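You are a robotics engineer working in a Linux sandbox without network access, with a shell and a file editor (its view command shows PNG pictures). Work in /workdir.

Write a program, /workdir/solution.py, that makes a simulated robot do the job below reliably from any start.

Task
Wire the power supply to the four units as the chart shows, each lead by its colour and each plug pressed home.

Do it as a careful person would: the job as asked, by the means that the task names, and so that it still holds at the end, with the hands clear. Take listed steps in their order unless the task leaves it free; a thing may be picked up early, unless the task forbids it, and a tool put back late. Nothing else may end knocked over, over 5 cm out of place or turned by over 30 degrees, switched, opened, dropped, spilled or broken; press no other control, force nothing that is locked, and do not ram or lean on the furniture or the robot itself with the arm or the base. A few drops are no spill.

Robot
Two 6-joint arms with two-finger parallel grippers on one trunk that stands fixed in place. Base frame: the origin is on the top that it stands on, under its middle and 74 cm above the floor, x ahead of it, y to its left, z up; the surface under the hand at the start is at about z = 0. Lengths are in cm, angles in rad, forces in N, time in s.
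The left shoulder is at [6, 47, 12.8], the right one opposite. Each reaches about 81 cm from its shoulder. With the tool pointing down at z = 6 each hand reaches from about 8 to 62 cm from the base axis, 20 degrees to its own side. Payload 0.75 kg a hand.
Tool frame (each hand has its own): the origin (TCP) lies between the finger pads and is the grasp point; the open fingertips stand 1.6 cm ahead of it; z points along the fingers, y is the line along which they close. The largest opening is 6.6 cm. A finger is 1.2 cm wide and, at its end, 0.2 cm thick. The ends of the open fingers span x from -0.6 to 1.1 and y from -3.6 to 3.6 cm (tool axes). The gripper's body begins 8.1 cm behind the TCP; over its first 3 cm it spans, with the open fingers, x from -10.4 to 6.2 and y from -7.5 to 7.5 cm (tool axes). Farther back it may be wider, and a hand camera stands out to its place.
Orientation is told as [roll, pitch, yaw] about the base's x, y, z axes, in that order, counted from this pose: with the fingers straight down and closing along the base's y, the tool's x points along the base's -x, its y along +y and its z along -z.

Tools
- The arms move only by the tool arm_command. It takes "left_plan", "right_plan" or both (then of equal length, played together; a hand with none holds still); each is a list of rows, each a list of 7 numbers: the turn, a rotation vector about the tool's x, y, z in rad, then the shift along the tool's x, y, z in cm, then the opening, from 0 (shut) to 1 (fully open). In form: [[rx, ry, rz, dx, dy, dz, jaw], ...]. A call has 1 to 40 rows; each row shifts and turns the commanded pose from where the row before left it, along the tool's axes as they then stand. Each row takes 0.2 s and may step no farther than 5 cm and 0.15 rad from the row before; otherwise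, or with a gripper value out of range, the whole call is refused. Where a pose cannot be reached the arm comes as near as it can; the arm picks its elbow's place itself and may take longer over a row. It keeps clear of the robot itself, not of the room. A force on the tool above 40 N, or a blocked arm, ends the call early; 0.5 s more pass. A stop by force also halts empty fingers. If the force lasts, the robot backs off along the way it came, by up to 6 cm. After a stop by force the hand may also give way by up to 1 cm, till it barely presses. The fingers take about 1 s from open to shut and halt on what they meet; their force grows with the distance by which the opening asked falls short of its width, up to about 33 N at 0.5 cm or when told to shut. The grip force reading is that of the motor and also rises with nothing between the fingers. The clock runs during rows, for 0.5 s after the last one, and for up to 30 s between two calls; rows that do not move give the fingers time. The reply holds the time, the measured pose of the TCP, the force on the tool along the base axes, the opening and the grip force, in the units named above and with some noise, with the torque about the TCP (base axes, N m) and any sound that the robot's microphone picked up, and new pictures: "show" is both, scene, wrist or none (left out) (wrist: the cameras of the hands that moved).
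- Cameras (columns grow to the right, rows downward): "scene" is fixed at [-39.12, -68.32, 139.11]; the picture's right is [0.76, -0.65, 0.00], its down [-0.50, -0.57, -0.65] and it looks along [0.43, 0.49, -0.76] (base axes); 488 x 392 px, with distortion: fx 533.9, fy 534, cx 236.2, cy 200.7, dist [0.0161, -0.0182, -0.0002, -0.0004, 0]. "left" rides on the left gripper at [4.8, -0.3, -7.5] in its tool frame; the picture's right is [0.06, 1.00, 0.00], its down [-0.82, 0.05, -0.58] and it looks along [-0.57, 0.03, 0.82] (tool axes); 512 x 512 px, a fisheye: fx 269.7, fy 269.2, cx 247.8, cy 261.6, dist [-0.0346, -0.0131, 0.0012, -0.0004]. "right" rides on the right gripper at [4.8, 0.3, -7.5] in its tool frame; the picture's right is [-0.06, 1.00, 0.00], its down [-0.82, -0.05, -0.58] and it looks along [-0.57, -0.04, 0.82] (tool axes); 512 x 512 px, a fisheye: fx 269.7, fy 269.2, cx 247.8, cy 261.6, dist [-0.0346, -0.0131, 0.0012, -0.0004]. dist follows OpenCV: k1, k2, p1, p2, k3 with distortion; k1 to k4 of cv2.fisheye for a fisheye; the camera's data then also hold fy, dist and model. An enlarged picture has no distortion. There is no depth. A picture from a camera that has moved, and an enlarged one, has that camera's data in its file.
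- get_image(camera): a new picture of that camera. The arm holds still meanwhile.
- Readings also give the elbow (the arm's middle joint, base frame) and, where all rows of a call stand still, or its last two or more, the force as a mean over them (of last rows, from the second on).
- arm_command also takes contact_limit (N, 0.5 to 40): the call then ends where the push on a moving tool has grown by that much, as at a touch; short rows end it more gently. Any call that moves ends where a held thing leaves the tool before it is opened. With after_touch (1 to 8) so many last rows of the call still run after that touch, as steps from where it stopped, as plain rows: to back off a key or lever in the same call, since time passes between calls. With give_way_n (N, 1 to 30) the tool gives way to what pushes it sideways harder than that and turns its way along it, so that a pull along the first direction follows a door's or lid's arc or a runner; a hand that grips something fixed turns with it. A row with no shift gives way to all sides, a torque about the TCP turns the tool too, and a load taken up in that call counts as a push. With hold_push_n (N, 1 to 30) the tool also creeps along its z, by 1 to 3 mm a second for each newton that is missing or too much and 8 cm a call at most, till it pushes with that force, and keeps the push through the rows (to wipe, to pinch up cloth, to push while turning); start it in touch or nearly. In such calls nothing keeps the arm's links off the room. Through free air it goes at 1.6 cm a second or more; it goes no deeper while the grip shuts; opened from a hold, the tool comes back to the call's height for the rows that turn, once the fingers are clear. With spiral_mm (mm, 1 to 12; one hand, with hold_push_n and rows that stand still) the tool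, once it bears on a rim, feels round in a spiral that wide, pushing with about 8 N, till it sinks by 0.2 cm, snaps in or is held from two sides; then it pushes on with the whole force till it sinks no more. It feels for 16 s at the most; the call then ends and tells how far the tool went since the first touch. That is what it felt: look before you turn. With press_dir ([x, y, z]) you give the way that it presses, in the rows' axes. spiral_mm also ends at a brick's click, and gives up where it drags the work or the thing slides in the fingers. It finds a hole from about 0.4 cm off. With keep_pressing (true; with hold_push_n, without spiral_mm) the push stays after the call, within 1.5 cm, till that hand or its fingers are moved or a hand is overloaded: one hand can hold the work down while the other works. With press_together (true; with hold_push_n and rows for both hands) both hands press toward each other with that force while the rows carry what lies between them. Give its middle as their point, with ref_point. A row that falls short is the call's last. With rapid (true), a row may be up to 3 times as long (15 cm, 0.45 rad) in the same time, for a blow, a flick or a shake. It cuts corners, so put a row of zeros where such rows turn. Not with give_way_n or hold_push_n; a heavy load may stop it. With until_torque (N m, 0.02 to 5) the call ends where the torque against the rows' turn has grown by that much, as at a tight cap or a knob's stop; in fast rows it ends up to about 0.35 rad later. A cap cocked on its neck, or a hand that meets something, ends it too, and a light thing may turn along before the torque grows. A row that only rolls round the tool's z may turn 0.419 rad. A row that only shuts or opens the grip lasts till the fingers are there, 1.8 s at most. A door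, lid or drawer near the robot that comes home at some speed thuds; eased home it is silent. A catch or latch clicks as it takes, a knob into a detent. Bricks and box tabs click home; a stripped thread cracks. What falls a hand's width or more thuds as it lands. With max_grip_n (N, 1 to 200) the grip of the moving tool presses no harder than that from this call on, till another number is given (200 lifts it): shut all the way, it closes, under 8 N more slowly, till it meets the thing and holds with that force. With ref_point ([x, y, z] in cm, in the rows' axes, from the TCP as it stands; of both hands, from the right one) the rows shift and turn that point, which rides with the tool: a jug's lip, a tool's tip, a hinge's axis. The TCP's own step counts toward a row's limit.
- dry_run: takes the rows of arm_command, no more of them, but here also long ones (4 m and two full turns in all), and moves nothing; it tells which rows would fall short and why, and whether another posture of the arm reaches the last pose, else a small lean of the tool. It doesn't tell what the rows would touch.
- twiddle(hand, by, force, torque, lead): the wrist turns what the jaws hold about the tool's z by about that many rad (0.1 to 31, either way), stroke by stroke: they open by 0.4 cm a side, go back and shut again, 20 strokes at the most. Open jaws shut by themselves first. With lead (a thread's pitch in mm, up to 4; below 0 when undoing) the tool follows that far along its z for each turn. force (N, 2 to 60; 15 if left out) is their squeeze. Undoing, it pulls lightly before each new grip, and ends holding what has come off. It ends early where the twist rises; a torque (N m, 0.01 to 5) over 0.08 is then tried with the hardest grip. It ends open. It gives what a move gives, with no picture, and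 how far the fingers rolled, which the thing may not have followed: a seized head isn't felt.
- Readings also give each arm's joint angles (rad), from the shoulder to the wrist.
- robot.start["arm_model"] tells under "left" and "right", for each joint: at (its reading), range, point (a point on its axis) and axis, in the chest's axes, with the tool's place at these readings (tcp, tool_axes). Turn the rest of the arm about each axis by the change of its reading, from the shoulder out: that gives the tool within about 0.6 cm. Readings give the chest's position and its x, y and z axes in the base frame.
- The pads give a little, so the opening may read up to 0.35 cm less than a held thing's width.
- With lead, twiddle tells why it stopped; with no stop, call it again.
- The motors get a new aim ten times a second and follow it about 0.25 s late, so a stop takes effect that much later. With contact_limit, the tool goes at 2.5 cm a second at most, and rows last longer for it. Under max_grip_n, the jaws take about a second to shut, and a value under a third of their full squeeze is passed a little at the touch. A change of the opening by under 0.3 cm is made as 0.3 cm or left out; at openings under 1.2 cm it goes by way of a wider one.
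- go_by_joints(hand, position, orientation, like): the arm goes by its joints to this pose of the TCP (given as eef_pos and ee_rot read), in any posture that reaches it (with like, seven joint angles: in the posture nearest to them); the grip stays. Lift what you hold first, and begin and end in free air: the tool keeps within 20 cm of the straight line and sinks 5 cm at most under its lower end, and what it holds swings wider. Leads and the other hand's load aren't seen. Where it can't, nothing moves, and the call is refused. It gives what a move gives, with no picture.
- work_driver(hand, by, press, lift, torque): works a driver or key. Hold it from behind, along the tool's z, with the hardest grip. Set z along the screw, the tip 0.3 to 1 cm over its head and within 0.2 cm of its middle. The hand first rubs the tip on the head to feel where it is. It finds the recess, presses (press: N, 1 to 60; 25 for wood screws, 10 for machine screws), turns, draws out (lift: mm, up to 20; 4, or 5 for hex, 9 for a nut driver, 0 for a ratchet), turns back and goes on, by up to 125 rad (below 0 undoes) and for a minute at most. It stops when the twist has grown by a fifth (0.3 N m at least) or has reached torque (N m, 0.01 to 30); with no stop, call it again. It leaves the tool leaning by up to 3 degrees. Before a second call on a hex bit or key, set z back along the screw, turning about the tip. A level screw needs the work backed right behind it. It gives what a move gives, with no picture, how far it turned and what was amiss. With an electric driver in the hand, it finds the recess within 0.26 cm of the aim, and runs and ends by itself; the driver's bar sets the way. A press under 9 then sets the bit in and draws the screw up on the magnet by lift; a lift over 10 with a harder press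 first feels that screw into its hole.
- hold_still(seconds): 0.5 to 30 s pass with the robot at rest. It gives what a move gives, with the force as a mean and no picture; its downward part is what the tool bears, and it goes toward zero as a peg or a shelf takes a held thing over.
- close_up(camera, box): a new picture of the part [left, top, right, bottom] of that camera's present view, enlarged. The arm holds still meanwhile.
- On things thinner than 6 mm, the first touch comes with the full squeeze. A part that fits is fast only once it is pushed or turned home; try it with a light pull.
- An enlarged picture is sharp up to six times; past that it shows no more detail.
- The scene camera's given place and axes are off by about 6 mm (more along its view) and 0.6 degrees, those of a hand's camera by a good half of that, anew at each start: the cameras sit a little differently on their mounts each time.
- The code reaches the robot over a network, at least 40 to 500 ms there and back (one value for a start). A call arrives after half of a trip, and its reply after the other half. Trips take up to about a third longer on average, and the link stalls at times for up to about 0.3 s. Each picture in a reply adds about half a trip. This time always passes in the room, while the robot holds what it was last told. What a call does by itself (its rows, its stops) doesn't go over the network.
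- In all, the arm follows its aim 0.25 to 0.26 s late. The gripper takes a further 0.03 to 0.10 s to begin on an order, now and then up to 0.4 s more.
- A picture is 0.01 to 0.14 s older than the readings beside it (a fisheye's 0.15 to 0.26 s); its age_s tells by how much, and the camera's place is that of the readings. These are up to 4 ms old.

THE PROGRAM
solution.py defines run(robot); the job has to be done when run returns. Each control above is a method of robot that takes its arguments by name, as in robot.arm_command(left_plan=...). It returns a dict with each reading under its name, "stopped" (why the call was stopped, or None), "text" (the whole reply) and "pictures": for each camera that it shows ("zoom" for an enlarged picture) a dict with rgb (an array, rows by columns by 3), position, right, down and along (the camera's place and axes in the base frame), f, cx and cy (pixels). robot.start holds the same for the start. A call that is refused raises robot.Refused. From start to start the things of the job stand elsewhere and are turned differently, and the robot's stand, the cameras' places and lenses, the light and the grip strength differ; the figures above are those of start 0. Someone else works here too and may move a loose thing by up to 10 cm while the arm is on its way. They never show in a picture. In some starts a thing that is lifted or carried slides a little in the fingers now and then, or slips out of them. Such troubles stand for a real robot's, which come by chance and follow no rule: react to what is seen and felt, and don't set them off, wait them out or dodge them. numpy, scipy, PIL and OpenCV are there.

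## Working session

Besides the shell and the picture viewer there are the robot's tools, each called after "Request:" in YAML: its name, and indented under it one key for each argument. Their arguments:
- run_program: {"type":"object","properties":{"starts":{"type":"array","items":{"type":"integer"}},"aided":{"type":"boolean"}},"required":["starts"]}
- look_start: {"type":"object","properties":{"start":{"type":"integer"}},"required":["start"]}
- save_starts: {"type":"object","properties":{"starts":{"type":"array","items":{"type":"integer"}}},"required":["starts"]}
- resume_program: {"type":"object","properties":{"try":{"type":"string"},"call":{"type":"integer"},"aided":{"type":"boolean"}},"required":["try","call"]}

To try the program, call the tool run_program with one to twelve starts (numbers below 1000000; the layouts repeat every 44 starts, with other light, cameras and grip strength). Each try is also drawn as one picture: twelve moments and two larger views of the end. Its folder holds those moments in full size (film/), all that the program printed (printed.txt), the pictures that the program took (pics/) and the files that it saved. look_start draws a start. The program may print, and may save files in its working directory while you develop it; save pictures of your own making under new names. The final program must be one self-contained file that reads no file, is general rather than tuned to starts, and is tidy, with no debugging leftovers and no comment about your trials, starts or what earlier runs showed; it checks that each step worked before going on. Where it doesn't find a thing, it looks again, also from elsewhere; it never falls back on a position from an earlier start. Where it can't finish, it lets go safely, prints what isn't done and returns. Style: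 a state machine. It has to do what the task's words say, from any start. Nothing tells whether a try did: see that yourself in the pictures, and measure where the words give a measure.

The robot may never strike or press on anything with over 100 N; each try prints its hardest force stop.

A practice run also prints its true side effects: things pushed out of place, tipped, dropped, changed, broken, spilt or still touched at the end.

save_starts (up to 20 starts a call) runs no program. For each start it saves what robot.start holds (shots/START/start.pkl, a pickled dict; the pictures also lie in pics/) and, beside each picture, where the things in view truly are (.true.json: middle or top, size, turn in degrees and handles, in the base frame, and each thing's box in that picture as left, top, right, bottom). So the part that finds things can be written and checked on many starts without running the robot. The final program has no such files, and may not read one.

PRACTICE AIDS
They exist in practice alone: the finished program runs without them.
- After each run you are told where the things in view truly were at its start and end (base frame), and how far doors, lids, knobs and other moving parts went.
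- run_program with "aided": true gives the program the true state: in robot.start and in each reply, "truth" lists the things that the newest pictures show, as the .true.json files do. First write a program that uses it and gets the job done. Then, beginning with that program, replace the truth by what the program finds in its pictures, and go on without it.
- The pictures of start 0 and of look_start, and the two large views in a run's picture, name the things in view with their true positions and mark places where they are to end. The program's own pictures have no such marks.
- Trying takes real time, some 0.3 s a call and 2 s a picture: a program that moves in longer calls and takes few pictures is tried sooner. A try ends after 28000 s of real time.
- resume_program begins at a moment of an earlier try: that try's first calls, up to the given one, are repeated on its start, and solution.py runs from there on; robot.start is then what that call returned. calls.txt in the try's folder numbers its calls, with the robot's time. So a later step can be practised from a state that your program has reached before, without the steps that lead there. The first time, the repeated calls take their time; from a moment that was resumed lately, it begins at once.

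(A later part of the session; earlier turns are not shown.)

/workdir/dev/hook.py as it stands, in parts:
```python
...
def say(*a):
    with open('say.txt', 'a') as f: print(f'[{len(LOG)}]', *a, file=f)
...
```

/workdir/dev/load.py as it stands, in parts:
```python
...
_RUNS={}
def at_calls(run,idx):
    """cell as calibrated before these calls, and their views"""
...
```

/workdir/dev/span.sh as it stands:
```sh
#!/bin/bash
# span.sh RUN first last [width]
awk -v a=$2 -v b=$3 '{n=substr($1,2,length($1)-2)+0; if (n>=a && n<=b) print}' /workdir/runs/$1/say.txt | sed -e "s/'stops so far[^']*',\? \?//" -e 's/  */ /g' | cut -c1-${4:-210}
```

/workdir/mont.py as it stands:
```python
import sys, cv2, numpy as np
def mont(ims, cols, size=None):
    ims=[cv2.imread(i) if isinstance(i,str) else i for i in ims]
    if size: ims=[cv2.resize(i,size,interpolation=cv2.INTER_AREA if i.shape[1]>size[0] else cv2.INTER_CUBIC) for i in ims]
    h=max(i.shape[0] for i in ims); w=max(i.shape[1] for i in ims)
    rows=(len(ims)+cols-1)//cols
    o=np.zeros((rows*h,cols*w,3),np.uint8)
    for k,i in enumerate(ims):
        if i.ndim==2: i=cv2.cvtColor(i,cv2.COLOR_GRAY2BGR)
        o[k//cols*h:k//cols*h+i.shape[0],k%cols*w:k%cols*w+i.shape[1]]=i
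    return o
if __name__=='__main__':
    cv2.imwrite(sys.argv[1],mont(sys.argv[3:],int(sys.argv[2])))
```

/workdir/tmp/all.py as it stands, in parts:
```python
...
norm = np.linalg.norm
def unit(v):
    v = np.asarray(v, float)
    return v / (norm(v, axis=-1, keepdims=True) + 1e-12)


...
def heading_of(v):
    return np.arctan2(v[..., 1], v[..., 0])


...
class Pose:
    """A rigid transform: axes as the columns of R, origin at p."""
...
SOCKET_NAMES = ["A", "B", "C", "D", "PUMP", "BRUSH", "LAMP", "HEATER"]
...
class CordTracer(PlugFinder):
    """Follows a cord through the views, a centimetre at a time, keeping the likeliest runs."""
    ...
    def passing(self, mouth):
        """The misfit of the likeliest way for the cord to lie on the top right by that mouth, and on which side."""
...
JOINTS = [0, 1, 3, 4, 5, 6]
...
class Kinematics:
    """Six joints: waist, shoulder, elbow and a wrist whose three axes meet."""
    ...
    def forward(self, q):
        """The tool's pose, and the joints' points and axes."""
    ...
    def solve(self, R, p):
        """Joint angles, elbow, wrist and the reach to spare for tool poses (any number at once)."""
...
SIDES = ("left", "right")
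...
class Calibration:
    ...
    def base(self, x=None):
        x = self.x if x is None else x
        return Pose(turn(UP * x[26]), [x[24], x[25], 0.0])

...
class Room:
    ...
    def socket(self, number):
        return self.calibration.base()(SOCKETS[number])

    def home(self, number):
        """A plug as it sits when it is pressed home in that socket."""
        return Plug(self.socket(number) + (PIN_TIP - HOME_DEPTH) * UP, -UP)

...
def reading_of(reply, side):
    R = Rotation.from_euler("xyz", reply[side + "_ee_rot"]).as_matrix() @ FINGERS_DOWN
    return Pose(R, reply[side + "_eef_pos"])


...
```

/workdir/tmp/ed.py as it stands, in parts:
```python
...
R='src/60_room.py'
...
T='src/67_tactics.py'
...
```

View /workdir/tmp/m.png

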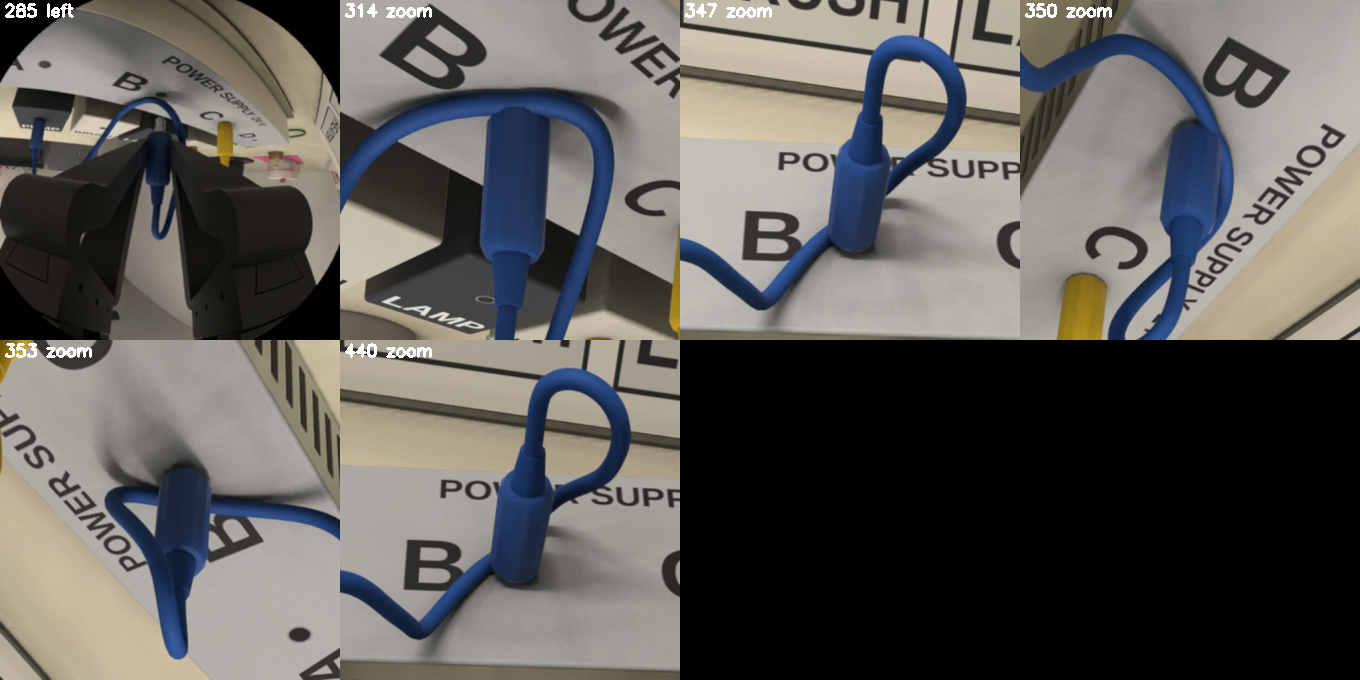

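```bash
cd /workdir && cat dev/t_pass.py; cat dev/trace.py | head -150; cat dev/hook.py
```

```text
exec(open('/workdir/dev/load.py').read())
import re,os
for f in sorted(sum((glob.glob(f'/workdir/runs/{a}*/say.txt') for a in sys.argv[1:]),[])):
    run=f.split('/')[-2]; items=[]; state=None; look=None
    for l in open(f):
        m=re.match(r'\[(\d+)\] (.*)',l)
        if not m: continue
        if m[2].startswith('== '):
            new=m[2].split()[1:3]
            if state and state[0] in('insert','inspect') and look: items.append((state,sock,look))
            state=new; look=None
        elif m[2].startswith('plan '): sock=m[2].split()[-1]
        elif m[2].startswith('  seated'): sock=m[2].split()[1]
        elif m[2].startswith('look'): look=int(m[1])
    out=[]
    for state,sock,look in items:
        if sock not in SOCKET_NAMES: continue
        cell,views,tr=at_calls(run,[look]); mouth=cell.room.socket(SOCKET_NAMES.index(sock))
        res=[(*CordTracer(views,c,cell.calibration.base()).passing(mouth),c) for c in HUES if c!=state[1]]
        mis,side,c=min(res,key=by_cost)
        out.append(f"{'*' if state[0]=='inspect' else ''}{sock[:2]}:{mis:.2f}"+(f"({look},{c[0]},{np.degrees(heading_of(side)):.0f})" if mis<.3 else ''))
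    print(run,' '.join(out),flush=True); _RUNS.clear()


# dev tracing
STOP = dict(seated=99, state=None, calls=10**9)
class Halt(BaseException): pass
def _wrap(cls, name, after=None, before=None):
    f = getattr(cls, name)
    def g(self, *a, **k):
        if before: before(self, *a, **k)
        r = f(self, *a, **k)
        if after: after(self, r, *a, **k)
        return r
    setattr(cls, name, g)
def P(pl): return f'{pl.centre} ax{pl.axis} s{pl.score:.2f}'
def tr(job, colour=None):
    c = colour or job.colour
    return 'TRUE ' + ' '.join(f"{t['centre']} y{t['yaw']:.0f} t{t['tilt']}" for t in job.cell.robot.things(f'{c} plug')) if job.cell.robot.truth else ''
def snapshot(job, name):
    robot = job.cell.robot; reply = job.cell.reply
    job.cell.robot = None; job.cell.reply = {k: v for k, v in reply.items() if k != 'pictures'}
    keep = dict(calls=len(LOG) + OFFSET[0], state=name, x=job.calibration.x.copy(), cov=job.calibration.cov.copy(), wiring=job.wiring, colour=job.colour,
                chart=None if job.room.chart is None else (job.room.chart.R, job.room.chart.p), seated=dict(job.room.seated),
                loose={c: [(p.centre, p.axis, p.score) for p in v] for c, v in job.room.loose.items()}, hints=copy.deepcopy(job.hints), unchecked=list(job.unchecked), unhooked=set(job.unhooked), confirmed=set(job.confirmed), side=job.arm and job.arm.side,
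                aims={s: (a.aim.R, a.aim.p, a.aim_is_sure, a.jaw) for s, a in job.cell.arms.items()})
    job.cell.robot, job.cell.reply = robot, reply
    SNAPS.append(keep)
SNAPS = []; OFFSET = [0]; T0 = _time.time()
def _state(name):
    def before(job):
        say(f"== {name} {job.colour} t={job.cell.reply['t']:.0f} wall={_time.time()-T0:.0f}")
        if name == 'choose_lead': snapshot(job, name)
        if name == STOP['state'] or name == 'choose_lead' and len(job.confirmed) >= STOP['seated'] or len(LOG) > STOP['calls']: raise Halt
    f = getattr(Job, name)
    def g(job):
        before(job)
        try: return f(job)
        except Exception as e:
            say('!! SETBACK', name, e, extra(job.cell.reply)); raise
    setattr(Job, name, g)
for _s in State: _state(_s.name.lower())
_wrap(Job, 'calibrate', lambda j, r: say('cal', np.degrees(j.calibration.x[:6]), j.calibration.x[6:9], np.degrees(j.calibration.x[12:18]), j.calibration.x[18:21], j.calibration.x[24:], [round(j.calibration.doubt(s), 2) for s in SIDES]))
_wrap(Job, 'read_chart', lambda j, r: say('chart', j.room.chart.p, j.wiring))
_wrap(Cell, 'look', lambda c, v, arm: say('look', arm.side, 'marks', v.marks, 'tool', arm.tool().p, 'resid', (arm.reckoning(v)(c.room.socket(5)) - c.room.socket(5))))
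_wrap(Job, '_note_plugs', lambda j, r, views: [say('  note', c, [P(p) for p in j.room.loose[c]], len(r[c]), tr(j, c)) for c in HUES if j.room.loose[c] or c == j.colour])
def show_plan(j, r):
    p = j.plan
    if r in (State.PICK, State.PINCH_CORD): say('plan', p.side, round(np.degrees(p.grasp.angle)), f'cost {p.cost:.1f}', j.colour, p.plug.centre, '' if p.spot is None else (p.spot.centre, round(np.degrees(heading_of(p.spot.axis)))), '' if p.socket is None else SOCKET_NAMES[p.socket], f'overhang {p.overhang:.1f}' if p.overhang else '', f'LIFT {p.lift.side} {p.lift.grip.p}' if p.lift else '')
for _n in ('make_plan', 'plan_tug', 'check_cord'): _wrap(Job, _n, show_plan)
_wrap(CordTracer, 'trace', lambda t, r, *a: say('  traced', ''.join(map(str, r[1])), 'under', np.all(np.abs(t.base.local(r[0])) < BLOCKS[1, 1], axis=-1).sum(), 'foot', max(round(cv2.pointPolygonTest(r[0][:, None, :2].astype(np.float32), f[:2].tolist(), True), 1) for f in t.base(FEET))))
def peek(j, label):
    if j.cell.robot.truth:
        j.cell.robot.get_image(camera='scene'); say('  ', label, [(t['centre'], t['yaw'], t['tilt']) for t in j.cell.robot.things('machine base')], tr(j))
_wrap(Job, 'raise_base', lambda j, r: (say('  raised', j.arm.other.tool().p - j.hold_on_base.p, j.cell.reply[j.arm.other.side + '_contact_force'], j.arm.other.opening()), peek(j, 'base up')), lambda j: peek(j, 'base before'))
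_wrap(Job, 'lower_base', lambda j, r: peek(j, 'base down'))
_wrap(Job, '_sight_loose', lambda j, r, *a, **k: say('  loose', P(r), 'inhand', j.arm.tool().local(r.centre), 'F', j.arm.push(), tr(j)))
_wrap(Job, 'pick', lambda j, r: say('  picked', j.arm.opening(), P(j.arm.held)))
_wrap(Job, '_take_sight', lambda j, r: say('  held', P(j.arm.held), f'change {r:.2f}', 'world', P(j.arm.plug()), 'tip', j.arm.plug().tip - j.mouth, tr(j)))
_wrap(Arm, 'swing', lambda a, r, s, p: say('  swung', np.degrees(norm(s)), 'F', a.force(), a.opening(), a.tool().p, 'pitch', np.degrees(angle_between(a.tool().R[:, 2], -cord_side(a.tool().R)))))
_wrap(Job, '_sight_held', lambda j, r, v: j.arm.tool().p[2] < 6.2 and say('  inhand', P(j.arm.held), f'angle {np.degrees(grasp_angle(j.arm.held)):.0f} change {r:.2f}', tr(j)))
_wrap(Job, '_cord_at_mouth', lambda j, r, v: r is not None and say('  cord at mouth', round(np.degrees(heading_of(r))), len(v)))
_wrap(Job, '_come_near', lambda j, r, a, p, o: say('  near', r.p, p.R[:, 2], p.R[:, 1], a.tool().p, a.force()))
RAKE = []
_wrap(Job, 'free_cord', lambda j, r: RAKE.clear(), lambda j: RAKE.append(1))
_wrap(Arm, 'steer', lambda a, r, p, *x, **k: RAKE and a.tool().p[2] < 7 and say('   steered', p.p, a.tool().p - p.p, a.force()))
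_wrap(Job, '_sight_seated', lambda j, r, v: say('  seated', SOCKET_NAMES[j.number], r and f'{P(r)} gap {r.at(BODY_FRONT)[2] - TOP:.2f}', f'dist {norm(v.pose.p - j.room.socket(j.number)):.0f}', tr(j)))
_wrap(Job, 'carry', lambda j, r: j.room.loose[j.colour] and (say('  landing', j.room.loose[j.colour][0].centre, 'cs', round(np.degrees(heading_of(cord_side(j.seat.R)))), 'bearing', round(np.degrees(heading_of(j.room.loose[j.colour][0].axis)))), peek(j, 'landed')))
CUR = {}
_wrap(Job, '_peck', lambda j, r, s: (say(f'  pecked {s[2] - r:.2f}'), CUR.clear()), lambda j, s: CUR.update(socket=s))
_wrap(Job, 'press', lambda j, r: CUR.clear(), lambda j: CUR.update(socket=j.mouth))
_wrap(Job, 'recover', None, lambda j: CUR.clear())
_wrap(Arm, 'bear_down', None, lambda a, o, f, l: say('   bear', f, o.p))
_wrap(Arm, 'nudge', lambda a, r, sh, *x, **k: CUR and say('    nudge', np.array(sh, float), 'tip', a.plug().tip - CUR['socket'], 'F', np.array(a.cell.reply[a.side + '_contact_force']), a.opening()))
_wrap(Arm, 'relax', lambda a, r: say('    relax', extra(a.cell.reply), a.tool().p, np.array(a.cell.reply[a.side + '_contact_force'])))
_wrap(Arm, 'feel', lambda a, r, sh: say('    feel' if r else '    snag', sh, a.tool().p, np.array(a.cell.reply[a.side + '_contact_force'])))
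_wrap(Cell, 'call', lambda c, r, *a, **k: 'heard' in r and say('    HEARD', r['heard']))
_wrap(Arm, 'grip', lambda a, r, o: say('    grip', o, a.opening(), a.tool().p))

def restore(robot, folder, calls):
    first, _ = pickle.load(open(f'/workdir/runs/{folder}/log.pkl', 'rb'))
    snap = [s for s in pickle.load(open(f'/workdir/runs/{folder}/snaps.pkl', 'rb')) if s['calls'] == calls][0]
    first['pictures'] = {c: dict(p, rgb=cv2.imdecode(p['rgb'], 1)) for c, p in first['pictures'].items()}
    robot.first = robot._pack(first); robot.start = first; job = Job(robot); OFFSET[0] = calls
    job.cell.reply = robot.hold_still(seconds=.5)
    job.calibration.x, job.calibration.cov, job.wiring, job.hints = snap['x'], snap['cov'], snap['wiring'], snap['hints']
    job.room.chart = Pose(*snap['chart']); job.room.seated.update(snap['seated'])
    for c, v in snap['loose'].items(): job.room.loose[c] = [Plug(*p) for p in v]
    for s, (R, p, sure, jaw) in snap['aims'].items():
        a = job.cell.arms[s]; a.aim, a.aim_is_sure, a.jaw = Pose(R, p), sure, jaw
    job.arm = job.cell.arms[snap['side']]; job.base_found = job.surveyed = True; job.calibrated = set(SIDES)
    job.unchecked, job.confirmed = snap.get('unchecked', []), snap.get('confirmed', set())
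    job.unhooked = snap.get('unhooked', set())
    job.find_base = lambda: State.CHOOSE_LEAD
    return job
RESUME = None
def run(robot):
    robot = Logged(robot)
    try: (restore(robot, *RESUME) if RESUME else Job(robot)).run()
    except Halt: pass
    except Exception:
        import traceback; say(traceback.format_exc()); raise
    finally:
        robot.save(); pickle.dump(SNAPS, open('snaps.pkl', 'wb')); say('snaps', [(s['calls'], len(s['seated'])) for s in SNAPS], f'wall {_time.time()-T0:.0f}')


import pickle, time as _time
np.set_printoptions(precision=2, suppress=True, linewidth=170)
LOG = []
def say(*a):
    with open('say.txt', 'a') as f: print(f'[{len(LOG)}]', *a, file=f)
class Logged:
    def __init__(s, robot):
        s._r = robot; s.start = robot.start; s.Refused = robot.Refused; s.truth = robot.start.get('truth', []); s.first = s._pack(robot.start)
    def _pack(s, rep):
        rep = dict(rep)
        rep['pictures'] = {c: dict(p, rgb=cv2.imencode('.png', p['rgb'])[1]) for c, p in rep.get('pictures', {}).items()}
        return rep
    def __getattr__(s, name):
        def call(**kw):
            rep = getattr(s._r, name)(**kw)
            if rep.get('truth'): s.truth = rep['truth']
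            LOG.append((name, kw, s._pack(rep)))
            return rep
        return call
    def save(s): pickle.dump((s.first, LOG), open('log.pkl', 'wb'))
    def things(s, name): return [t for t in s.truth if t['name'] == name]
def extra(rep): return [l for l in rep['text'].split('\n') if not l.startswith(('left_', 'right_', 'chest', 't:', 'left joints', 'right joints'))]
```

```bash
cd /workdir && cat > dev/t_own.py <<'EOF'
exec(open('/workdir/dev/load.py').read())
import re,os
for f in sorted(sum((glob.glob(f'/workdir/runs/{a}*/say.txt') for a in sys.argv[1:]),[])):
    run=f.split('/')[-2]; items=[]; state=None; look=None
    for l in open(f):
        m=re.match(r'\[(\d+)\] (.*)',l)
        if not m: continue
        if m[2].startswith('== '):
            new=m[2].split()[1:3]
            if state and state[0] in('insert',) and look: items.append((state,sock,look))
            state=new; look=None
        elif m[2].startswith('plan '): sock=m[2].split()[-1]
        elif m[2].startswith('  seated'):
            sock=m[2].split()[1]
            if state[0]=='inspect': items.append((state,sock,look))
        elif m[2].startswith('look'): look=int(m[1])
    out=[]
    for state,sock,look in items:
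        if sock not in SOCKET_NAMES: continue
        n=SOCKET_NAMES.index(sock)
        cell,views,tr=at_calls(run,[look]); mouth=cell.room.socket(n)
        colour=[c for c,w in _RUNS[run][1][0]['wiring'].items() if n in w][0]
        mis,side=CordTracer(views,colour,cell.calibration.base(),cell.room.home(n) if state[0]=='inspect' else None).passing(mouth)
        out.append(f"{'*' if state[0]=='inspect' else ''}{sock[:2]}:{mis:.2f}"+(f"({look},{np.degrees(heading_of(side)):.0f})" if mis<.3 else ''))
    print(run,' '.join(out),flush=True); _RUNS.clear()
EOF
(python dev/t_own.py 047_ > tmp/own47.txt &  python dev/t_own.py 044_ > tmp/own44.txt; wait); cat tmp/own47.txt tmp/own44.txt
```

```text
047_start64 LA:0.96 A:0.95 HE:0.89 HE:0.90 C:0.94 PU:0.96 B:0.96 D:0.95 BR:0.49 *BR:0.33 *BR:0.42
047_start65 HE:0.96 C:0.96 C:0.96 PU:0.96 B:0.95 BR:0.93 D:0.97 LA:0.92 A:0.85
047_start66 HE:0.92 HE:0.92 C:0.96 PU:0.97 B:0.16(285,180) *B:0.11(313,60) *B:0.06(343,45) *B:0.21(346,60) *B:0.10(349,60) *B:0.18(352,60) *B:0.18(370,60) *B:0.05(402,45) *B:0.22(405,60) *B:0.05(436,45) *B:0.22(439,45) D:0.97 BR:0.93 LA:0.92 A:0.96
047_start67 LA:0.94 A:0.95 HE:0.93 C:0.95 PU:0.96 B:0.94 D:0.92 BR:0.93 *LA:0.37 *LA:0.39
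047_start68 HE:0.96 C:0.96 PU:0.97 PU:0.98 B:0.94 BR:0.93 D:0.98 D:0.96 D:0.61 D:0.84 *D:0.39 LA:0.90 A:0.96
047_start69 LA:0.90 LA:0.91 A:0.96 HE:0.96 HE:0.96 C:0.94 PU:0.96 B:0.01(396,-75) B:0.01(434,-90) D:0.95 D:0.96 *D:0.49 BR:0.94 BR:0.95 BR:0.95 BR:0.96 *LA:0.34 *LA:0.33
047_start72 HE:0.95 C:0.96 PU:0.97 B:0.96 BR:0.94 D:0.96 LA:0.95 A:0.97 *A:0.24(385,-165) *A:0.55 *A:0.42 *A:0.35
047_start73 HE:0.94 C:0.80 PU:0.94 B:0.96 BR:0.94 D:0.97 LA:0.31 *LA:0.34 *LA:0.37 *LA:0.35 A:0.95 A:0.97
047_start88 HE:0.88 C:0.96 PU:0.96 B:0.95 D:0.97 BR:0.93 LA:0.96 A:0.95
047_start91 HE:0.95 C:0.96 PU:0.94 PU:0.95 B:0.96 D:0.96 D:0.96 BR:0.93 LA:0.95 A:0.96
047_start92 HE:0.94 C:0.02(98,-30) PU:0.95 B:0.95 D:0.00(227,105) *D:0.38 *D:0.42 BR:0.96 LA:0.93 A:0.56 *A:0.31 *A:0.35
047_start93 LA:0.96 A:0.94 A:0.96 A:0.83 HE:0.93 C:0.95 PU:0.96 B:0.85 D:0.96 BR:0.97 BR:0.96 *BR:0.14(635,-120) *BR:0.18(638,90) *BR:0.45 BR:0.35 *BR:0.34
044_start107 LA:0.92 A:0.96 HE:0.96 C:0.94 PU:0.95 B:0.95 D:0.96 *D:0.41 *D:0.46 *D:0.43 *D:0.35 *D:0.40 *D:0.41 *D:0.35 *D:0.40 *D:0.41 *D:0.37 *D:0.40 *D:0.46 *D:0.38 *D:0.35 *D:0.40 *D:0.45 BR:0.94
044_start114 HE:0.95 C:0.94 PU:0.96 B:0.95 BR:0.95 D:0.48 *D:0.39 *D:0.26(375,-75) *D:0.41 *D:0.42 *D:0.39 LA:0.53 *LA:0.33 *LA:0.28(529,-120) A:0.42 A:0.56 *A:0.35 *A:0.33 *A:0.35 *A:0.35
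044_start45 HE:0.95 C:0.95 PU:0.97 D:0.95 BR:0.96 LA:0.60 *LA:0.35 *LA:0.34 *LA:0.33 *LA:0.24(593,120) *LA:0.27(596,180) A:0.94 B:0.42 *B:0.04(907,165) *B:0.33
044_start46 LA:0.94 A:0.95 HE:0.95 C:0.96 PU:0.96 B:0.96 D:0.96 *D:0.45 BR:0.95 *BR:0.43
044_start52 HE:0.66 C:0.95 PU:0.96 B:0.96 D:0.96 BR:0.94 LA:0.95 A:0.35 A:0.63 *A:0.33 *A:0.35 *A:0.38 *A:0.35 *A:0.31
044_start54 LA:0.96 A:0.96 HE:0.96 C:0.89 PU:0.95 B:0.98 B:0.93 D:0.95 BR:0.96 *BR:0.45
044_start56 HE:0.98 HE:0.96 C:0.95 PU:0.96 B:0.96 D:0.97 BR:0.95 LA:0.35 *LA:0.31 *LA:0.33 *LA:0.34 *LA:0.34 *LA:0.30 A:0.95
044_start58 HE:0.95 C:0.94 PU:0.96 B:0.94 BR:0.96 D:0.96 LA:0.74 *LA:0.16(356,0) A:0.69 *A:0.34 *A:0.35 *A:0.39 *A:0.35
044_start61 HE:0.96 C:0.97 PU:0.96 B:0.54 D:0.43 BR:0.96 LA:0.56 *LA:0.29(458,-105) A:0.62 *A:0.31 *A:0.34 *A:0.38 *A:0.37
044_start62 D:0.96 BR:0.87 HE:0.92 C:0.35 *C:0.33 PU:0.96 B:0.94 LA:0.94 A:0.95
044_start71 HE:0.96 HE:0.97 C:0.96 C:0.97 PU:0.96 B:0.96 D:0.96 BR:0.96 LA:0.96 *LA:0.28(516,180) A:0.83
044_start99 HE:0.86 C:0.02(114,165) PU:0.96 PU:0.97 B:0.94 D:0.82 D:0.82 BR:0.96 LA:0.96 A:0.94 *BR:0.39 *BR:0.38
```

```bash
cd /workdir && cat > dev/t_final.py <<'EOF'
# mean true height of each plug after its release, and how the press ended
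import pickle,sys,glob,re
import numpy as np
rows=[]
for d in sorted(sum((glob.glob(f'/workdir/runs/{a}*') for a in sys.argv[1:]),[])):
    first,log=pickle.load(open(d+'/log.pkl','rb'))
    lines=[re.match(r'\[(\d+)\] (.*)',l) for l in open(d+'/say.txt')]; lines=[(int(m[1]),m[2]) for m in lines if m]
    for k,(i,l) in enumerate(lines):
        if not l.startswith('== release'): continue
        colour=l.split()[2]; j=max(j for j in range(k) if lines[j][1].startswith('== press'))
        nud=[x for x in lines[j:k] if 'nudge' in x[1]]; snap=[x[0] for x in lines[j-8:k] if 'HEARD snap' in x[1]]
        r=log[i-1][2]; side='left' if 'left_plan' in log[i-1][1] else 'right'; at=np.array(r[side+'_eef_pos'])
        zs=[];ts=[]
        for n,kw,r in log[i+1:i+40]:
            for t in r.get('truth',[]):
                if t['name']==colour+' plug' and np.linalg.norm(np.array(t['centre'])-at)<4.5 and t['tilt']<15: zs.append((t['centre'][2]+sum(t['foot_top_z']))/3); ts.append(t['tilt'])
        if zs: rows.append((np.mean(zs),d[-9:],i,colour,side,len(nud),sum(x[0]>snap[0] for x in nud) if snap else None,np.mean(ts),re.sub(' +',' ',nud[-1][1].split('tip')[1]) if nud else ''))
z=np.array([r[0] for r in rows]); print(len(z),np.histogram(z,[5.8,5.95,5.98,6.01,6.04,6.07,6.1,6.15,6.3,7])[0])
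for r in sorted(rows,reverse=True):
    if 6.035<r[0]<6.16: print(f'{r[0]:.2f}',*r[1:7],f't{r[7]:.0f}',r[8])
EOF
python dev/t_final.py 044_ 047_
```

```text
Traceback (most recent call last):
  File "/workdir/dev/t_final.py", line 12, in <module>
    r=log[i-1][2]; side='left' if 'left_plan' in log[i-1][1] else 'right'; at=np.array(r[side+'_eef_pos'])
                                                                                       ~^^^^^^^^^^^^^^^^^
KeyError: 'right_eef_pos'
```

```bash
cd /workdir && sed -i "s/r=log\[i-1\]\[2\]; side='left' if 'left_plan' in log\[i-1\]\[1\]/r=log[i][2]; side='left' if 'left_plan' in log[i][1]/" dev/t_final.py && python dev/t_final.py 044_ 047_
```

```text
215 [  0  28 161   8   1   1   0  13   1]
6.16 4_start54 458 green right 3 None t3  [-0.05 -0.08 -0.65] F [-1. -6.4 24.3] 1.17
6.09 7_start88 293 green right 6 1 t3  [-0.11 -0.02 -1.15] F [-11.1 -15.7 32.2] 1.16
6.07 7_start69 554 green right 5 2 t2  [-0.2 -0.05 -0.87] F [ 5.9 8.7 27.1] 0.61
```

```bash
cd /workdir && for d in runs/04[47]_*; do n=$(grep -c " snag " $d/say.txt); [ $n -gt 0 ] && echo $d $n $(grep " snag " $d/say.txt | awk '{print $1}' | tr -d '\n'); done; grep -h "SETBACK" runs/04[47]_*/say.txt | sed -e 's/^\[[0-9]*\] !! SETBACK //' -e 's/\[.*//' -e 's/red\|blue\|yellow\|green/X/' -e 's/left\|right/S/' | sort | uniq -c | sort -rn; cat src/60_room.py | sed -n 1,147p
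```

```text
runs/044_start52 7 [408][409][410][411][412][413][417]
runs/047_start64 1 [377]
runs/047_start72 12 [225][226][227][228][229][230][231][233][234][235][236][237]
runs/047_start91 5 [406][407][408][409][410]
runs/047_start93 7 [476][477][478][479][480][481][482]
     21 plan_tug the X plug is not where it was 
      9 pick the X plug is not where it was 
      7 carry the X plug cannot be seated as it is held 
      4 pinch_cord the fingers did not close on the X cord alone 
      4 pick the X plug lies too close to something 
      4 pick the X plug keeps moving away 
      3 relay the S arm is held back 
      3 insert the X plug has turned too far in the fingers 
      2 find_plugs the S arm was stopped 
      1 regrip the plug in socket B is not to be seen 
      1 pick the fingers meet something beside the X plug 
      1 insert the X plug does not go into socket BRUSH 
      1 carry the S arm was stopped 


# ---------------------------------------------------------------- what the hand must keep clear of

# Balls that fill the hand: x, y, z in tool axes and radius. A finger's y counts from its pad.
FINGER_BALLS = np.array([(x, y, z, r) for xs, y, z, r in (
    ((-0.3, 0.45), 0.05, 1.3, 0.3), ((-0.45, 0.6), 0.2, 0.45, 0.45), ((-0.7, 0.7), 0.35, -0.6, 0.65),
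    ((-1.0, 0.9), 0.65, -2.0, 0.9), ((-1.4, 1.2), 1.3, -3.9, 1.25), ((-0.7, 0.6), 1.6, -6.0, 1.4)) for x in xs])
HAND_BALLS = np.array([(x, y, -8.25, 1.35) for x in (-2.2, 1.4) for y in np.linspace(-6.3, 6.3, 7)]
                      + [(x, y, z, 1.9) for x, z in ((-9.0, -11.3), (-7.0, -12.6), (-9.2, -13.0)) for y in (-0.8, 0.8)]
                      + [(4.9, 0, -8.0, 1.45), (3.3, 0, -9.2, 1.1), (-4.5, 0, -11.0, 1.6)]
                      + [(0, 0, -11.5, 3.3), (0, 0, -15.5, 3.3), (0, 0, -20.0, 4.0)])
BULK_BALLS = np.array([(0, y, z, r) for ys, z, r in (((-2.5, 2.5), -1.0, 2.0), ((-3.5, 3.5), -5.0, 3.0),
                                                     ((-5.0, 0.0, 5.0), -8.5, 3.2)) for y in ys]
                      + [(4.5, 0, -8.0, 2.0), (-7.5, 0, -12.0, 3.8), (0, 0, -13.5, 4.0), (0, 0, -20.0, 4.5)])
FOREARM_RADIUS = 4.0
# Where a cord can hang on the hand, and which way it comes off: the camera, the rail's ends, the tail, the fingers.
HOOKS = np.array([[(4.9, 0, -8.5), (1, 0, -1)], [(0, 6.5, -8.3), (0, 1, 0)], [(0, -6.5, -8.3), (0, -1, 0)],
                  [(-9, 0, -12), (-1, 0, -0.3)], [(0, 0, -2), (0, 0, 1)]])

# This far to the right of the base's middle the bench holds things of other jobs, up to this height.
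WORKPLACE_END, CLUTTER = 42.0, 10.0


def hand_balls(opening, held=None):
    balls = [(FINGER_BALLS + [0, opening / 2, 0, 0]) * [1, side, 1, 1] for side in (1, -1)] + [HAND_BALLS]
    if held is not None:
        balls.append(np.c_[held.at(np.array([-1.8, -0.7, 0.7, 2.0])), [0.4, 0.65, 0.65, 0.3]])
    return np.vstack(balls)


def arm_bulk(kinematics, pose):
    """A few large balls round the hand and the forearm, as the other arm has to mind them."""
    _, elbow, wrist, _ = kinematics.solve(pose.R, pose.p)
    return np.vstack([np.c_[pose(BULK_BALLS[:, :3]), BULK_BALLS[:, 3]],
                      np.c_[np.linspace(wrist, elbow, 6), np.full(6, FOREARM_RADIUS)]]) + [0, 0, 0, 1.5]


def beyond(excess):
    """Distance to a solid, from how far a point lies beyond each of its faces."""
    return norm(np.maximum(excess, 0), axis=-1) + np.minimum(excess.max(axis=-1), 0)


class Room:
    """The machine base, the chart, the robot's own stands and the leads, as far as they are known."""

    def __init__(self, calibration):
        self.calibration, self.chart = calibration, None
        self.seated, self.tried_spots, self.other_arm = {}, [], np.zeros((0, 4))
        self.loose = {colour: [] for colour in HUES}
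        self.stands = [(0.0, 0.0, 5.7, 10.5), (-1.0, 0.0, 3.2, 40.0)]
        for kinematics in calibration.kinematics.values():
            x, y, _ = kinematics.shoulder
            self.stands += [(x, y, 12.0, 12.0), (x, y, 9.0, 18.0), (x - 10, y, 10.0, 10.0), (x - 19, y, 11.0, 10.0)]

    def supposing(self, colour, loose, number=None):
        """The room as it would be with that lead's loose plugs elsewhere, and one more in the socket number."""
        room = copy.copy(self)
        room.loose = {**self.loose, colour: loose}
        room.seated = self.seated if number is None else {**self.seated, number: colour}
        return room

    def beside(self, kinematics, pose):
        """The room with that arm in it, its tool at pose."""
        room = copy.copy(self)
        room.other_arm = arm_bulk(kinematics, pose)
        return room

    def socket(self, number):
        return self.calibration.base()(SOCKETS[number])

    def home(self, number):
        """A plug as it sits when it is pressed home in that socket."""
        return Plug(self.socket(number) + (PIN_TIP - HOME_DEPTH) * UP, -UP)

    def plugs(self, colour):
        return [self.home(number) for number, own in self.seated.items() if own == colour] + self.loose[colour]

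    def cords(self, colours=HUES):
        """The runs that the cords may take; the arch between two seated plugs may have flopped to either side."""
        runs = []
        for colour in colours:
            if len(self.plugs(colour)) == 2:
                run = cord_between(*self.plugs(colour))
                flops = turns_about(unit(run[-1] - run[0]), rad([-70, 0, 70]))
                runs += [run] if self.loose[colour] else list(run[0] + (run[1::2] - run[0]) @ flops)
        return runs

    def slack_over(self, points):
        """How much cord the tightest of the finished leads has to spare if it runs over each of the points."""
        ends = [[plug.at(RELIEF_END) for plug in self.plugs(colour)]
                for colour, count in Counter(self.seated.values()).items() if count == 2]
        spare = CORD_LENGTH - norm(points[:, None, None] - np.reshape(ends, (-1, 2, 3)), axis=-1).sum(axis=-1)
        return np.abs(spare - 1.5).min(axis=1, initial=CORD_LENGTH)

    def twin(self, colour, plug):
        return next((other for other in self.plugs(colour) if other is not plug), None)

    def foot_within(self, run, margin):
        """The foot of the base that stands inside the cord's loop or within margin of it; None if there is none."""
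        for foot in self.calibration.base()(FEET):
            inside = cv2.pointPolygonTest(run[:, None, :2].astype(np.float32), foot[:2].tolist(), True)
            if inside > -margin and norm(run[[0, -1]] - foot, axis=1).sum() < CORD_LENGTH and run[:, 2].min() < 2:
                return foot
        return None

    def under_plate(self, points):
        return np.all(np.abs(self.calibration.base().local(points)) < BLOCKS[1, 1], axis=-1)

    def on_bench(self, points):
        """Whether the points lie well off the left arm's stand and the bench's edges behind and beside it."""
        x, y, _ = np.moveaxis(points - self.calibration.kinematics["left"].shoulder, -1, 0)
        return (x > -2) & (y < 2) & (np.hypot(x, y) > 20)

    def to_base(self, points):
        local = self.calibration.base().local(points)[..., None, :]
        return beyond(np.maximum(BLOCKS[:, 0] - local, local - BLOCKS[:, 1])).min(axis=-1)

    def to_chart(self, points):
        """Until the chart has been seen, all the space behind the base is kept free for it."""
        chart = self.chart or self.calibration.base() @ Pose(p=[0, BLOCKS[1, 1, 1] - CHART_FRONT, 0])
        x, y, z = np.moveaxis(chart.local(points), -1, 0)
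        face = np.maximum(z * np.cos(CHART_LEAN) - (y - CHART_FRONT) * np.sin(CHART_LEAN), z - CHART_HEIGHT)
        return beyond(np.stack([np.abs(x) - CHART_HALF_WIDTH * (1 if self.chart else 2), face], axis=-1))

    def to_cords(self, points, colours=HUES):
        return cdist(points, np.concatenate(self.cords(colours) + [np.full((1, 3), 1e3)])).min(axis=1)

    def distance(self, points, but=None):
        """From the points to the nearest hard thing other than the table and the plug at the place but.

        A loose plug rolls aside, so only its core counts."""
        points = np.asarray(points, float)
        nearest = np.minimum(self.to_base(points), self.to_chart(points))
        along = self.calibration.base().local(points)[..., 0]
        nearest = np.minimum(nearest, beyond(np.stack([WORKPLACE_END - along, points[..., 2] - CLUTTER], axis=-1)))
        for x, y, radius, height in self.stands:
            excess = np.stack([norm(points[..., :2] - [x, y], axis=-1) - radius, points[..., 2] - height], axis=-1)
            nearest = np.minimum(nearest, beyond(excess))
        to_arm = cdist(points.reshape(-1, 3), self.other_arm[:, :3]) - self.other_arm[:, 3]
        nearest = np.minimum(nearest, to_arm.min(axis=1, initial=np.inf).reshape(nearest.shape))
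        for plug in itertools.chain(*map(self.plugs, HUES)):
            if but is None or norm(plug.centre - but) > 1.1:
                along = np.clip((points - plug.centre) @ plug.axis, -1.7, 1.3)
                radius = BODY_RADIUS if plug.centre[2] > TOP else 0.25
                nearest = np.minimum(nearest, norm(points - plug.at(along), axis=-1) - radius)
        return nearest
```

```bash
cd /workdir && for a in "91 403 413" "93 473 485" "64 375 380"; do set -- $a; echo "--- $1"; dev/span.sh 047_start$1 $2 $3 120 | grep -v relax; done; python - <<'EOF'
import pickle,numpy as np
np.set_printoptions(precision=2,suppress=True,linewidth=170)
for run,calls in (('72',range(223,229)),('91',range(404,412)),('93',range(474,483))):
    first,log=pickle.load(open(f'runs/047_start{run}/log.pkl','rb'))
    for i in calls:
        n,kw,r=log[i-1]; s='left' if 'left_plan' in kw else 'right'
        print(run,i,s,round(kw.get('contact_limit',0),1),r[s+'_eef_pos'],r[s+'_ee_rot'],r[s+'_contact_force'],r[s+'_moment'],str(r['stopped'])[:30])
EOF
```

```text
--- 91
[404] grip 2.6 2.56 [33.71 9.54 6.89]
[406] snag [-0.59 0.72 10. ] [34.14 9.23 14.42] [ 1.5 -4.1 1.3]
[407] snag [-8. 0. -2.] [34.1 9.65 13.65] [-14.2 11.5 -3.9]
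[408] snag [-0.28 0.37 6. ] [32.28 8.78 16.09] [ 1.4 -3.7 -1.1]
[409] snag [-8. 0. -2.] [32.21 8.91 15.48] [-15.4 13.1 -3.7]
[410] snag [-0.1 0.15 4. ] [31.16 8.36 16.46] [ 3.3 -4.3 0.9]
[411] feel [-5.66 -5.66 -2. ] [25.96 3.08 14.76] [-6.4 7.2 0.4]
[412] feel [-0.43 0.94 6. ] [25.49 3.75 19.26] [ 0.7 -1.5 -6. ]
[412] == choose_lead red t=581 wall=1668
[412] == find_plugs red t=581 wall=1668
--- 93
[474] grip 2.6 2.57 [38.42 16.27 7.11]
[476] snag [ 0. 0. 12.] [36.25 16.22 14.76] [ 1. 1.3 -1.5]
[477] snag [-5.66 5.66 -2. ] [33.51 20.02 12.85] [-0.1 8. -0.1]
[478] snag [ 0. 0. 10.] [33.94 20.07 14.05] [ 3.1 -1. -0.8]
[479] snag [-5.66 5.66 -2. ] [33.51 21.02 13.22] [-0.8 6.8 -1.7]
[480] snag [0. 0. 8.] [33.91 20.74 14.12] [ 3.7 -7. -1.4]
[481] snag [ 0. 8. -2.] [33.77 22.86 12.93] [-0.7 7.4 -1.3]
[482] snag [0. 0. 8.] [34.06 22.58 14.27] [ 4.1 -4.1 0.6]
[483] feel [ 5.66 5.66 -2. ] [39.54 27.56 11.87] [ 4.3 -10.6 -1.8]
[484] feel [ 0. 0. 10.] [39.62 27.97 21.45] [ 1.7 -0.2 -7.2]
[484] == choose_lead blue t=648 wall=1900
[484] == find_plugs green t=648 wall=1900
--- 64
[375] grip 2.6 2.55 [36.95 12.61 6.55]
[377] snag [ 0. 0. 12.] [34.61 12.12 12.33] [ 1.6 -1.1 0. ]
[378] feel [ 5.66 5.66 -2. ] [37.25 14.23 10.43] [ -9.5 -15.5 6.5]
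[379] feel [ 0. 0. 10.] [40.08 17.78 19.26] [ 1.2 -1.6 -7.9]
[379] == choose_lead blue t=575 wall=1549
[379] == find_plugs green t=575 wall=1549
72 223 right 0 [34.49, 15.91, 6.86] [-0.038, -0.95, 1.787] [2.5, 3.1, -0.1] [-0.1, 0.08, 0.19] None
72 224 right 0 [34.88, 13.0, 8.62] [-0.019, -0.939, 1.768] [12.0, 18.3, -4.8] [0.03, -0.25, -0.23] None
72 225 right 13.6 [34.28, 12.61, 15.46] [0.014, -0.914, 1.754] [5.2, 6.8, 1.8] [-0.06, 0.03, 0.23] stopped in row 7 (right hand):
72 226 right 13.5 [33.94, 12.44, 14.5] [0.03, -0.907, 1.733] [-12.1, -15.8, -2.4] [0.27, -0.07, -0.22] stopped in row 2 (right hand):
72 227 right 16.6 [33.35, 12.5, 15.89] [0.039, -0.873, 1.752] [5.7, 8.2, -0.2] [0.15, 0.1, 0.23] stopped in row 4 (right hand):
72 228 right 13.5 [33.09, 12.39, 15.25] [0.049, -0.869, 1.737] [-11.1, -15.6, -4.6] [0.4, -0.02, -0.2] stopped in row 2 (right hand):
91 404 left 0 [33.62, 9.45, 6.96] [0.009, -0.801, -2.808] [-1.1, -0.4, 0.5] [-0.13, -0.05, 0.08] None
91 405 left 0 [35.97, 9.97, 10.0] [0.01, -0.803, -2.819] [-15.8, 10.4, -1.7] [-0.11, -0.2, 0.25] None
91 406 left 19.0 [34.04, 9.11, 14.5] [-0.04, -0.834, -2.836] [1.5, -4.1, 1.3] [0.03, 0.54, -0.2] stopped in row 6 (left hand): 
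91 407 left 17.2 [34.0, 9.54, 13.73] [-0.063, -0.839, -2.803] [-14.2, 11.5, -3.9] [-0.1, -0.28, 0.2] stopped in row 2 (left hand): 
91 408 left 16.5 [32.17, 8.66, 16.17] [-0.114, -0.862, -2.812] [1.4, -3.7, -1.1] [-0.1, 0.68, -0.09] stopped in row 4 (left hand): 
91 409 left 17.9 [32.1, 8.8, 15.56] [-0.12, -0.864, -2.796] [-15.4, 13.1, -3.7] [-0.07, -0.23, 0.2] stopped in row 2 (left hand): 
91 410 left 16.2 [31.05, 8.25, 16.54] [-0.145, -0.874, -2.806] [3.3, -4.3, 0.9] [-0.03, 0.64, -0.08] stopped in row 3 (left hand): 
91 411 left 19.5 [25.84, 2.98, 14.85] [-0.133, -0.866, -2.81] [-6.4, 7.2, 0.4] [0.28, 0.09, -0.28] None
93 474 left 0 [38.56, 17.24, 7.22] [0.087, -1.071, 0.359] [-1.0, 1.9, 0.6] [0.0, 0.0, -0.02] None
93 475 left 0 [36.05, 16.82, 8.85] [0.132, -1.087, 0.342] [3.7, 1.9, -7.1] [-0.17, 0.03, -0.08] None
93 476 left 11.9 [36.3, 17.14, 14.76] [0.183, -1.082, 0.312] [1.0, 1.3, -1.5] [0.5, -0.6, 0.25] stopped in row 5 (left hand): 
93 477 left 19.6 [33.53, 20.92, 12.92] [0.155, -1.093, 0.367] [-0.1, 8.0, -0.1] [0.16, -0.18, 0.55] stopped in row 4 (left hand): 
93 478 left 18.9 [33.94, 20.97, 14.1] [0.152, -1.096, 0.386] [3.1, -1.0, -0.8] [0.42, -0.44, 0.68] stopped in row 3 (left hand): 
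93 479 left 16.4 [33.5, 21.91, 13.29] [0.145, -1.103, 0.408] [-0.8, 6.8, -1.7] [0.28, -0.27, 0.54] stopped in row 2 (left hand): 
93 480 left 17.3 [33.89, 21.63, 14.18] [0.142, -1.103, 0.419] [3.7, -7.0, -1.4] [0.47, -0.37, 0.64] stopped in row 3 (left hand): 
93 481 left 12.5 [33.74, 23.75, 13.02] [0.119, -1.103, 0.436] [-0.7, 7.4, -1.3] [-0.06, -0.13, 0.06] stopped in row 3 (left hand): 
93 482 left 17.7 [34.01, 23.47, 14.33] [0.101, -1.107, 0.468] [4.1, -4.1, 0.6] [0.45, -0.42, 0.79] stopped in row 3 (left hand): 
```

```bash
cd /workdir && cat src/50_kinematics.py
```

```text
# ---------------------------------------------------------------- arm kinematics

JOINTS = [0, 1, 3, 4, 5, 6]
JOINT_YIELD = np.array([15.0, 3.4, 3.4, 13.0, 11.0, 100.0]) * 1e-5  # rad per N cm


class Kinematics:
    """Six joints: waist, shoulder, elbow and a wrist whose three axes meet."""

    def __init__(self, model, chest):
        self.at = np.array(model["at"])[JOINTS]
        self.low, self.high = np.array(model["range"])[JOINTS].T
        self.points = chest(np.array(model["point"])[JOINTS])
        self.axes = unit(np.array(model["axis"])[JOINTS] @ chest.R.T)
        self.tool = chest @ Pose(Rotation.from_matrix(np.array(model["tool_axes"]).T).as_matrix(), model["tcp"])
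        self.shoulder, elbow, wrist = self.points[[1, 2, 4]]
        self.upper, self.fore = norm(elbow - self.shoulder), norm(wrist - elbow)
        self.hand = norm(self.tool.p - wrist)
        self.sense = np.sign(self.axes[0, 2])
        self.zero = np.zeros(6)
        self.zero = wrapped(self.at - self.solve(self.tool.R, self.tool.p)[0])

    def forward(self, q):
        """The tool's pose, and the joints' points and axes."""
        chain, points, axes = Pose(), [], []
        for angle, point, axis in zip(q - self.at, self.points, self.axes):
            points.append(chain(point))
            axes.append(chain.R @ axis)
            R = turn(axis * angle)
            chain = chain @ Pose(R, point - R @ point)
        return chain @ self.tool, np.array(points), np.array(axes)

    def give(self, q, force):
        """The shift and turn by which the commanded pose has to lead the tool for it to press with that force."""
        tool, points, axes = self.forward(q)
        jacobian = np.c_[np.cross(axes, tool.p - points), axes].T
        return jacobian @ (JOINT_YIELD * (force @ jacobian[:3]))

    def solve(self, R, p):
        """Joint angles, elbow, wrist and the reach to spare for tool poses (any number at once)."""
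        z = R[..., 2]
        wrist = p - self.hand * z
        d = wrist - self.shoulder
        heading, span = np.arctan2(d[..., 1], d[..., 0]), norm(d, axis=-1)
        rise = np.arcsin(d[..., 2] / span) + np.arccos(
            np.clip((self.upper ** 2 + span ** 2 - self.fore ** 2) / (2 * self.upper * span), -1, 1))
        out = level(heading)
        side = np.cross(UP, out)
        elbow = self.shoulder + self.upper * (np.cos(rise)[..., None] * out + np.sin(rise)[..., None] * UP)
        fore = unit(wrist - elbow)
        dip = np.arctan2(-fore[..., 2], np.sum(fore * out, axis=-1))
        hinge = unit(np.cross(fore, z))
        roll = np.arctan2(np.sum(np.cross(side, hinge) * fore, axis=-1), np.sum(side * hinge, axis=-1))
        y = R[..., 1]
        spin = np.arctan2(np.sum(np.cross(hinge, y) * z, axis=-1), np.sum(hinge * y, axis=-1))
        q = np.stack([self.sense * heading, -rise, dip + rise, self.sense * roll, angle_between(fore, z),
                      self.sense * spin], axis=-1)
        return wrapped(q + self.zero), elbow, wrist, self.upper + self.fore - span
```

```bash
cd /workdir && cat > dev/t_fric.py <<'EOF'
exec(open('/workdir/dev/load.py').read())
rows=[]
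for d in sorted(sum((glob.glob(f'/workdir/runs/{a}*') for a in sys.argv[1:]),[])):
    first,log=pickle.load(open(d+'/log.pkl','rb'))
    chest=Pose(Rotation.from_matrix(np.array(first["chest axes"]).T).as_matrix(), first["chest position"])
    kin={s:Kinematics(first['arm_model'][s],chest) for s in SIDES}; prev=first
    for i,(n,kw,r) in enumerate(log):
        if 'left_eef_pos' not in r: continue
        s='left' if 'left_plan' in kw else 'right'
        if kw.get('contact_limit',0)>5 and not r['stopped']:
            q,q0=(np.array(x[s+'_joint angles'])[JOINTS] for x in (r,prev))
            tool,pts,ax=kin[s].forward(q); J=np.c_[np.cross(ax,tool.p-pts),ax].T
            w=np.r_[r[s+'_contact_force'],100*np.array(r[s+'_moment'])]
            way=unit(reading_of(r,s).R@np.array(kw[s+'_plan'][-1][3:6]))
            rows.append((d[-9:],s,i+1,J,w,way,np.linalg.solve(J,np.r_[way,0,0,0]),norm(np.array(r[s+'_eef_pos'])-prev[s+'_eef_pos'])))
        prev=r
pickle.dump(rows,open('/workdir/tmp/fric.pkl','wb'))
along=np.array([-r[4][:3]@r[5] for r in rows]); print(len(rows),np.percentile(along,[0,5,25,50,75,95,99,100]))
tau=np.array([r[3].T@r[4] for r in rows]); dq=np.array([r[6] for r in rows])
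for j in range(6):
    m=np.abs(dq[:,j])*np.array([r[7] for r in rows])>.04
    if m.any(): print(j,m.sum(),np.percentile(-tau[m,j]*np.sign(dq[m,j]),[5,25,50,75,95]))
EOF
python dev/t_fric.py 044_ 047_
```

```text
149 [ 0.72  5.4   6.37  6.85  7.31  7.94 16.9  22.64]
0 5 [-129.64   20.94   83.48  237.15  670.33]
1 82 [ 74.58 224.16 271.36 341.73 437.87]
2 132 [ 75.48 101.59 137.08 190.14 256.21]
3 57 [-89.86 -70.77 -49.23   2.02  95.38]
4 127 [-34.94  55.49  85.32 105.28 134.48]
5 124 [-8.37 -4.35 -2.24 -0.29  2.06]
```

```bash
cd /workdir && cat > dev/t_fric.py <<'EOF'
exec(open('/workdir/dev/load.py').read())
from scipy.optimize import nnls
rows=[]
for d in sorted(sum((glob.glob(f'/workdir/runs/{a}*') for a in sys.argv[1:]),[])):
    first,log=pickle.load(open(d+'/log.pkl','rb'))
    chest=Pose(Rotation.from_matrix(np.array(first["chest axes"]).T).as_matrix(), first["chest position"])
    kin={s:Kinematics(first['arm_model'][s],chest) for s in SIDES}; prev=first
    for i,(n,kw,r) in enumerate(log):
        if n!='arm_command': continue
        s='left' if 'left_plan' in kw else 'right'; plan=np.array(kw[s+'_plan'])
        if not r['stopped'] and len(plan)>2 and plan[-1,6]>.3 and r[s+'_eef_pos'][2]>4 and norm(plan[-3:,:3])<.01 and norm(plan[-3:,3:6].sum(0))>2.5:
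            q=np.array(r[s+'_joint angles'])[JOINTS]
            tool,pts,ax=kin[s].forward(q); J=np.c_[np.cross(ax,tool.p-pts),ax].T
            w=np.r_[r[s+'_contact_force'],100*np.array(r[s+'_moment'])]
            way=unit(reading_of(r,s).R@plan[-1,3:6])
            rows.append((d[-9:],s,i+1,J,w,way,np.linalg.solve(J,np.r_[way,0,0,0]),'contact_limit' in kw))
along=np.array([-r[4][:3]@r[5] for r in rows]); A=np.abs([r[6] for r in rows])
x=nnls(A,along)[0]; print(len(rows),x)
up=np.array([r[5][2] for r in rows]); res=along-A@x
for lo,hi in ((-1.1,-.8),(-.8,.3),(.3,.7),(.7,.93),(.93,1.1)):
    m=(up>lo)&(up<=hi)
    if m.any(): print(lo,hi,m.sum(),'along',np.percentile(along[m],[5,50,95,100]),'res',np.percentile(res[m],[0,5,50,95,100]))
for r,a,p in zip(rows,along,A@x):
    if r[7] and r[5][2]<.3: print(r[:3],r[5],round(a,1),round(p,1))
EOF
python dev/t_fric.py 044_ 047_ 046_
```

```text
573 [ 13.76 201.88 164.26   5.74  14.16   0.  ]
-1.1 -0.8 70 along [3.22 4.67 6.05 7.63] res [-6.17 -3.02 -1.37  0.21  0.51]
-0.8 0.3 55 along [ 1.24  4.51 14.99 18.3 ] res [-5.93 -4.63 -1.8   0.2  14.69]
0.3 0.7 183 along [ 3.75  5.42 11.75 14.78] res [-3.11 -1.86  0.69  3.16  4.25]
0.7 0.93 74 along [ 4.79  7.   13.51 18.16] res [-2.72 -2.01  0.43  3.59  4.01]
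0.93 1.1 191 along [5.67 7.   7.94 8.58] res [-2.52 -1.05  1.08  2.52  3.25]
('4_start52', 'left', 421) [-1.    0.01  0.09] 4.1 5.3
('6_start52', 'left', 8) [-0.68 -0.69 -0.25] 2.7 3.0
('7_start64', 'left', 378) [ 0.74  0.62 -0.26] 18.3 3.6
('7_start72', 'right', 232) [-0.67  0.7  -0.26] 11.6 10.8
('7_start91', 'left', 411) [-0.68 -0.69 -0.25] 0.7 2.0
('7_start93', 'left', 483) [ 0.7   0.67 -0.24] 3.7 2.6
```

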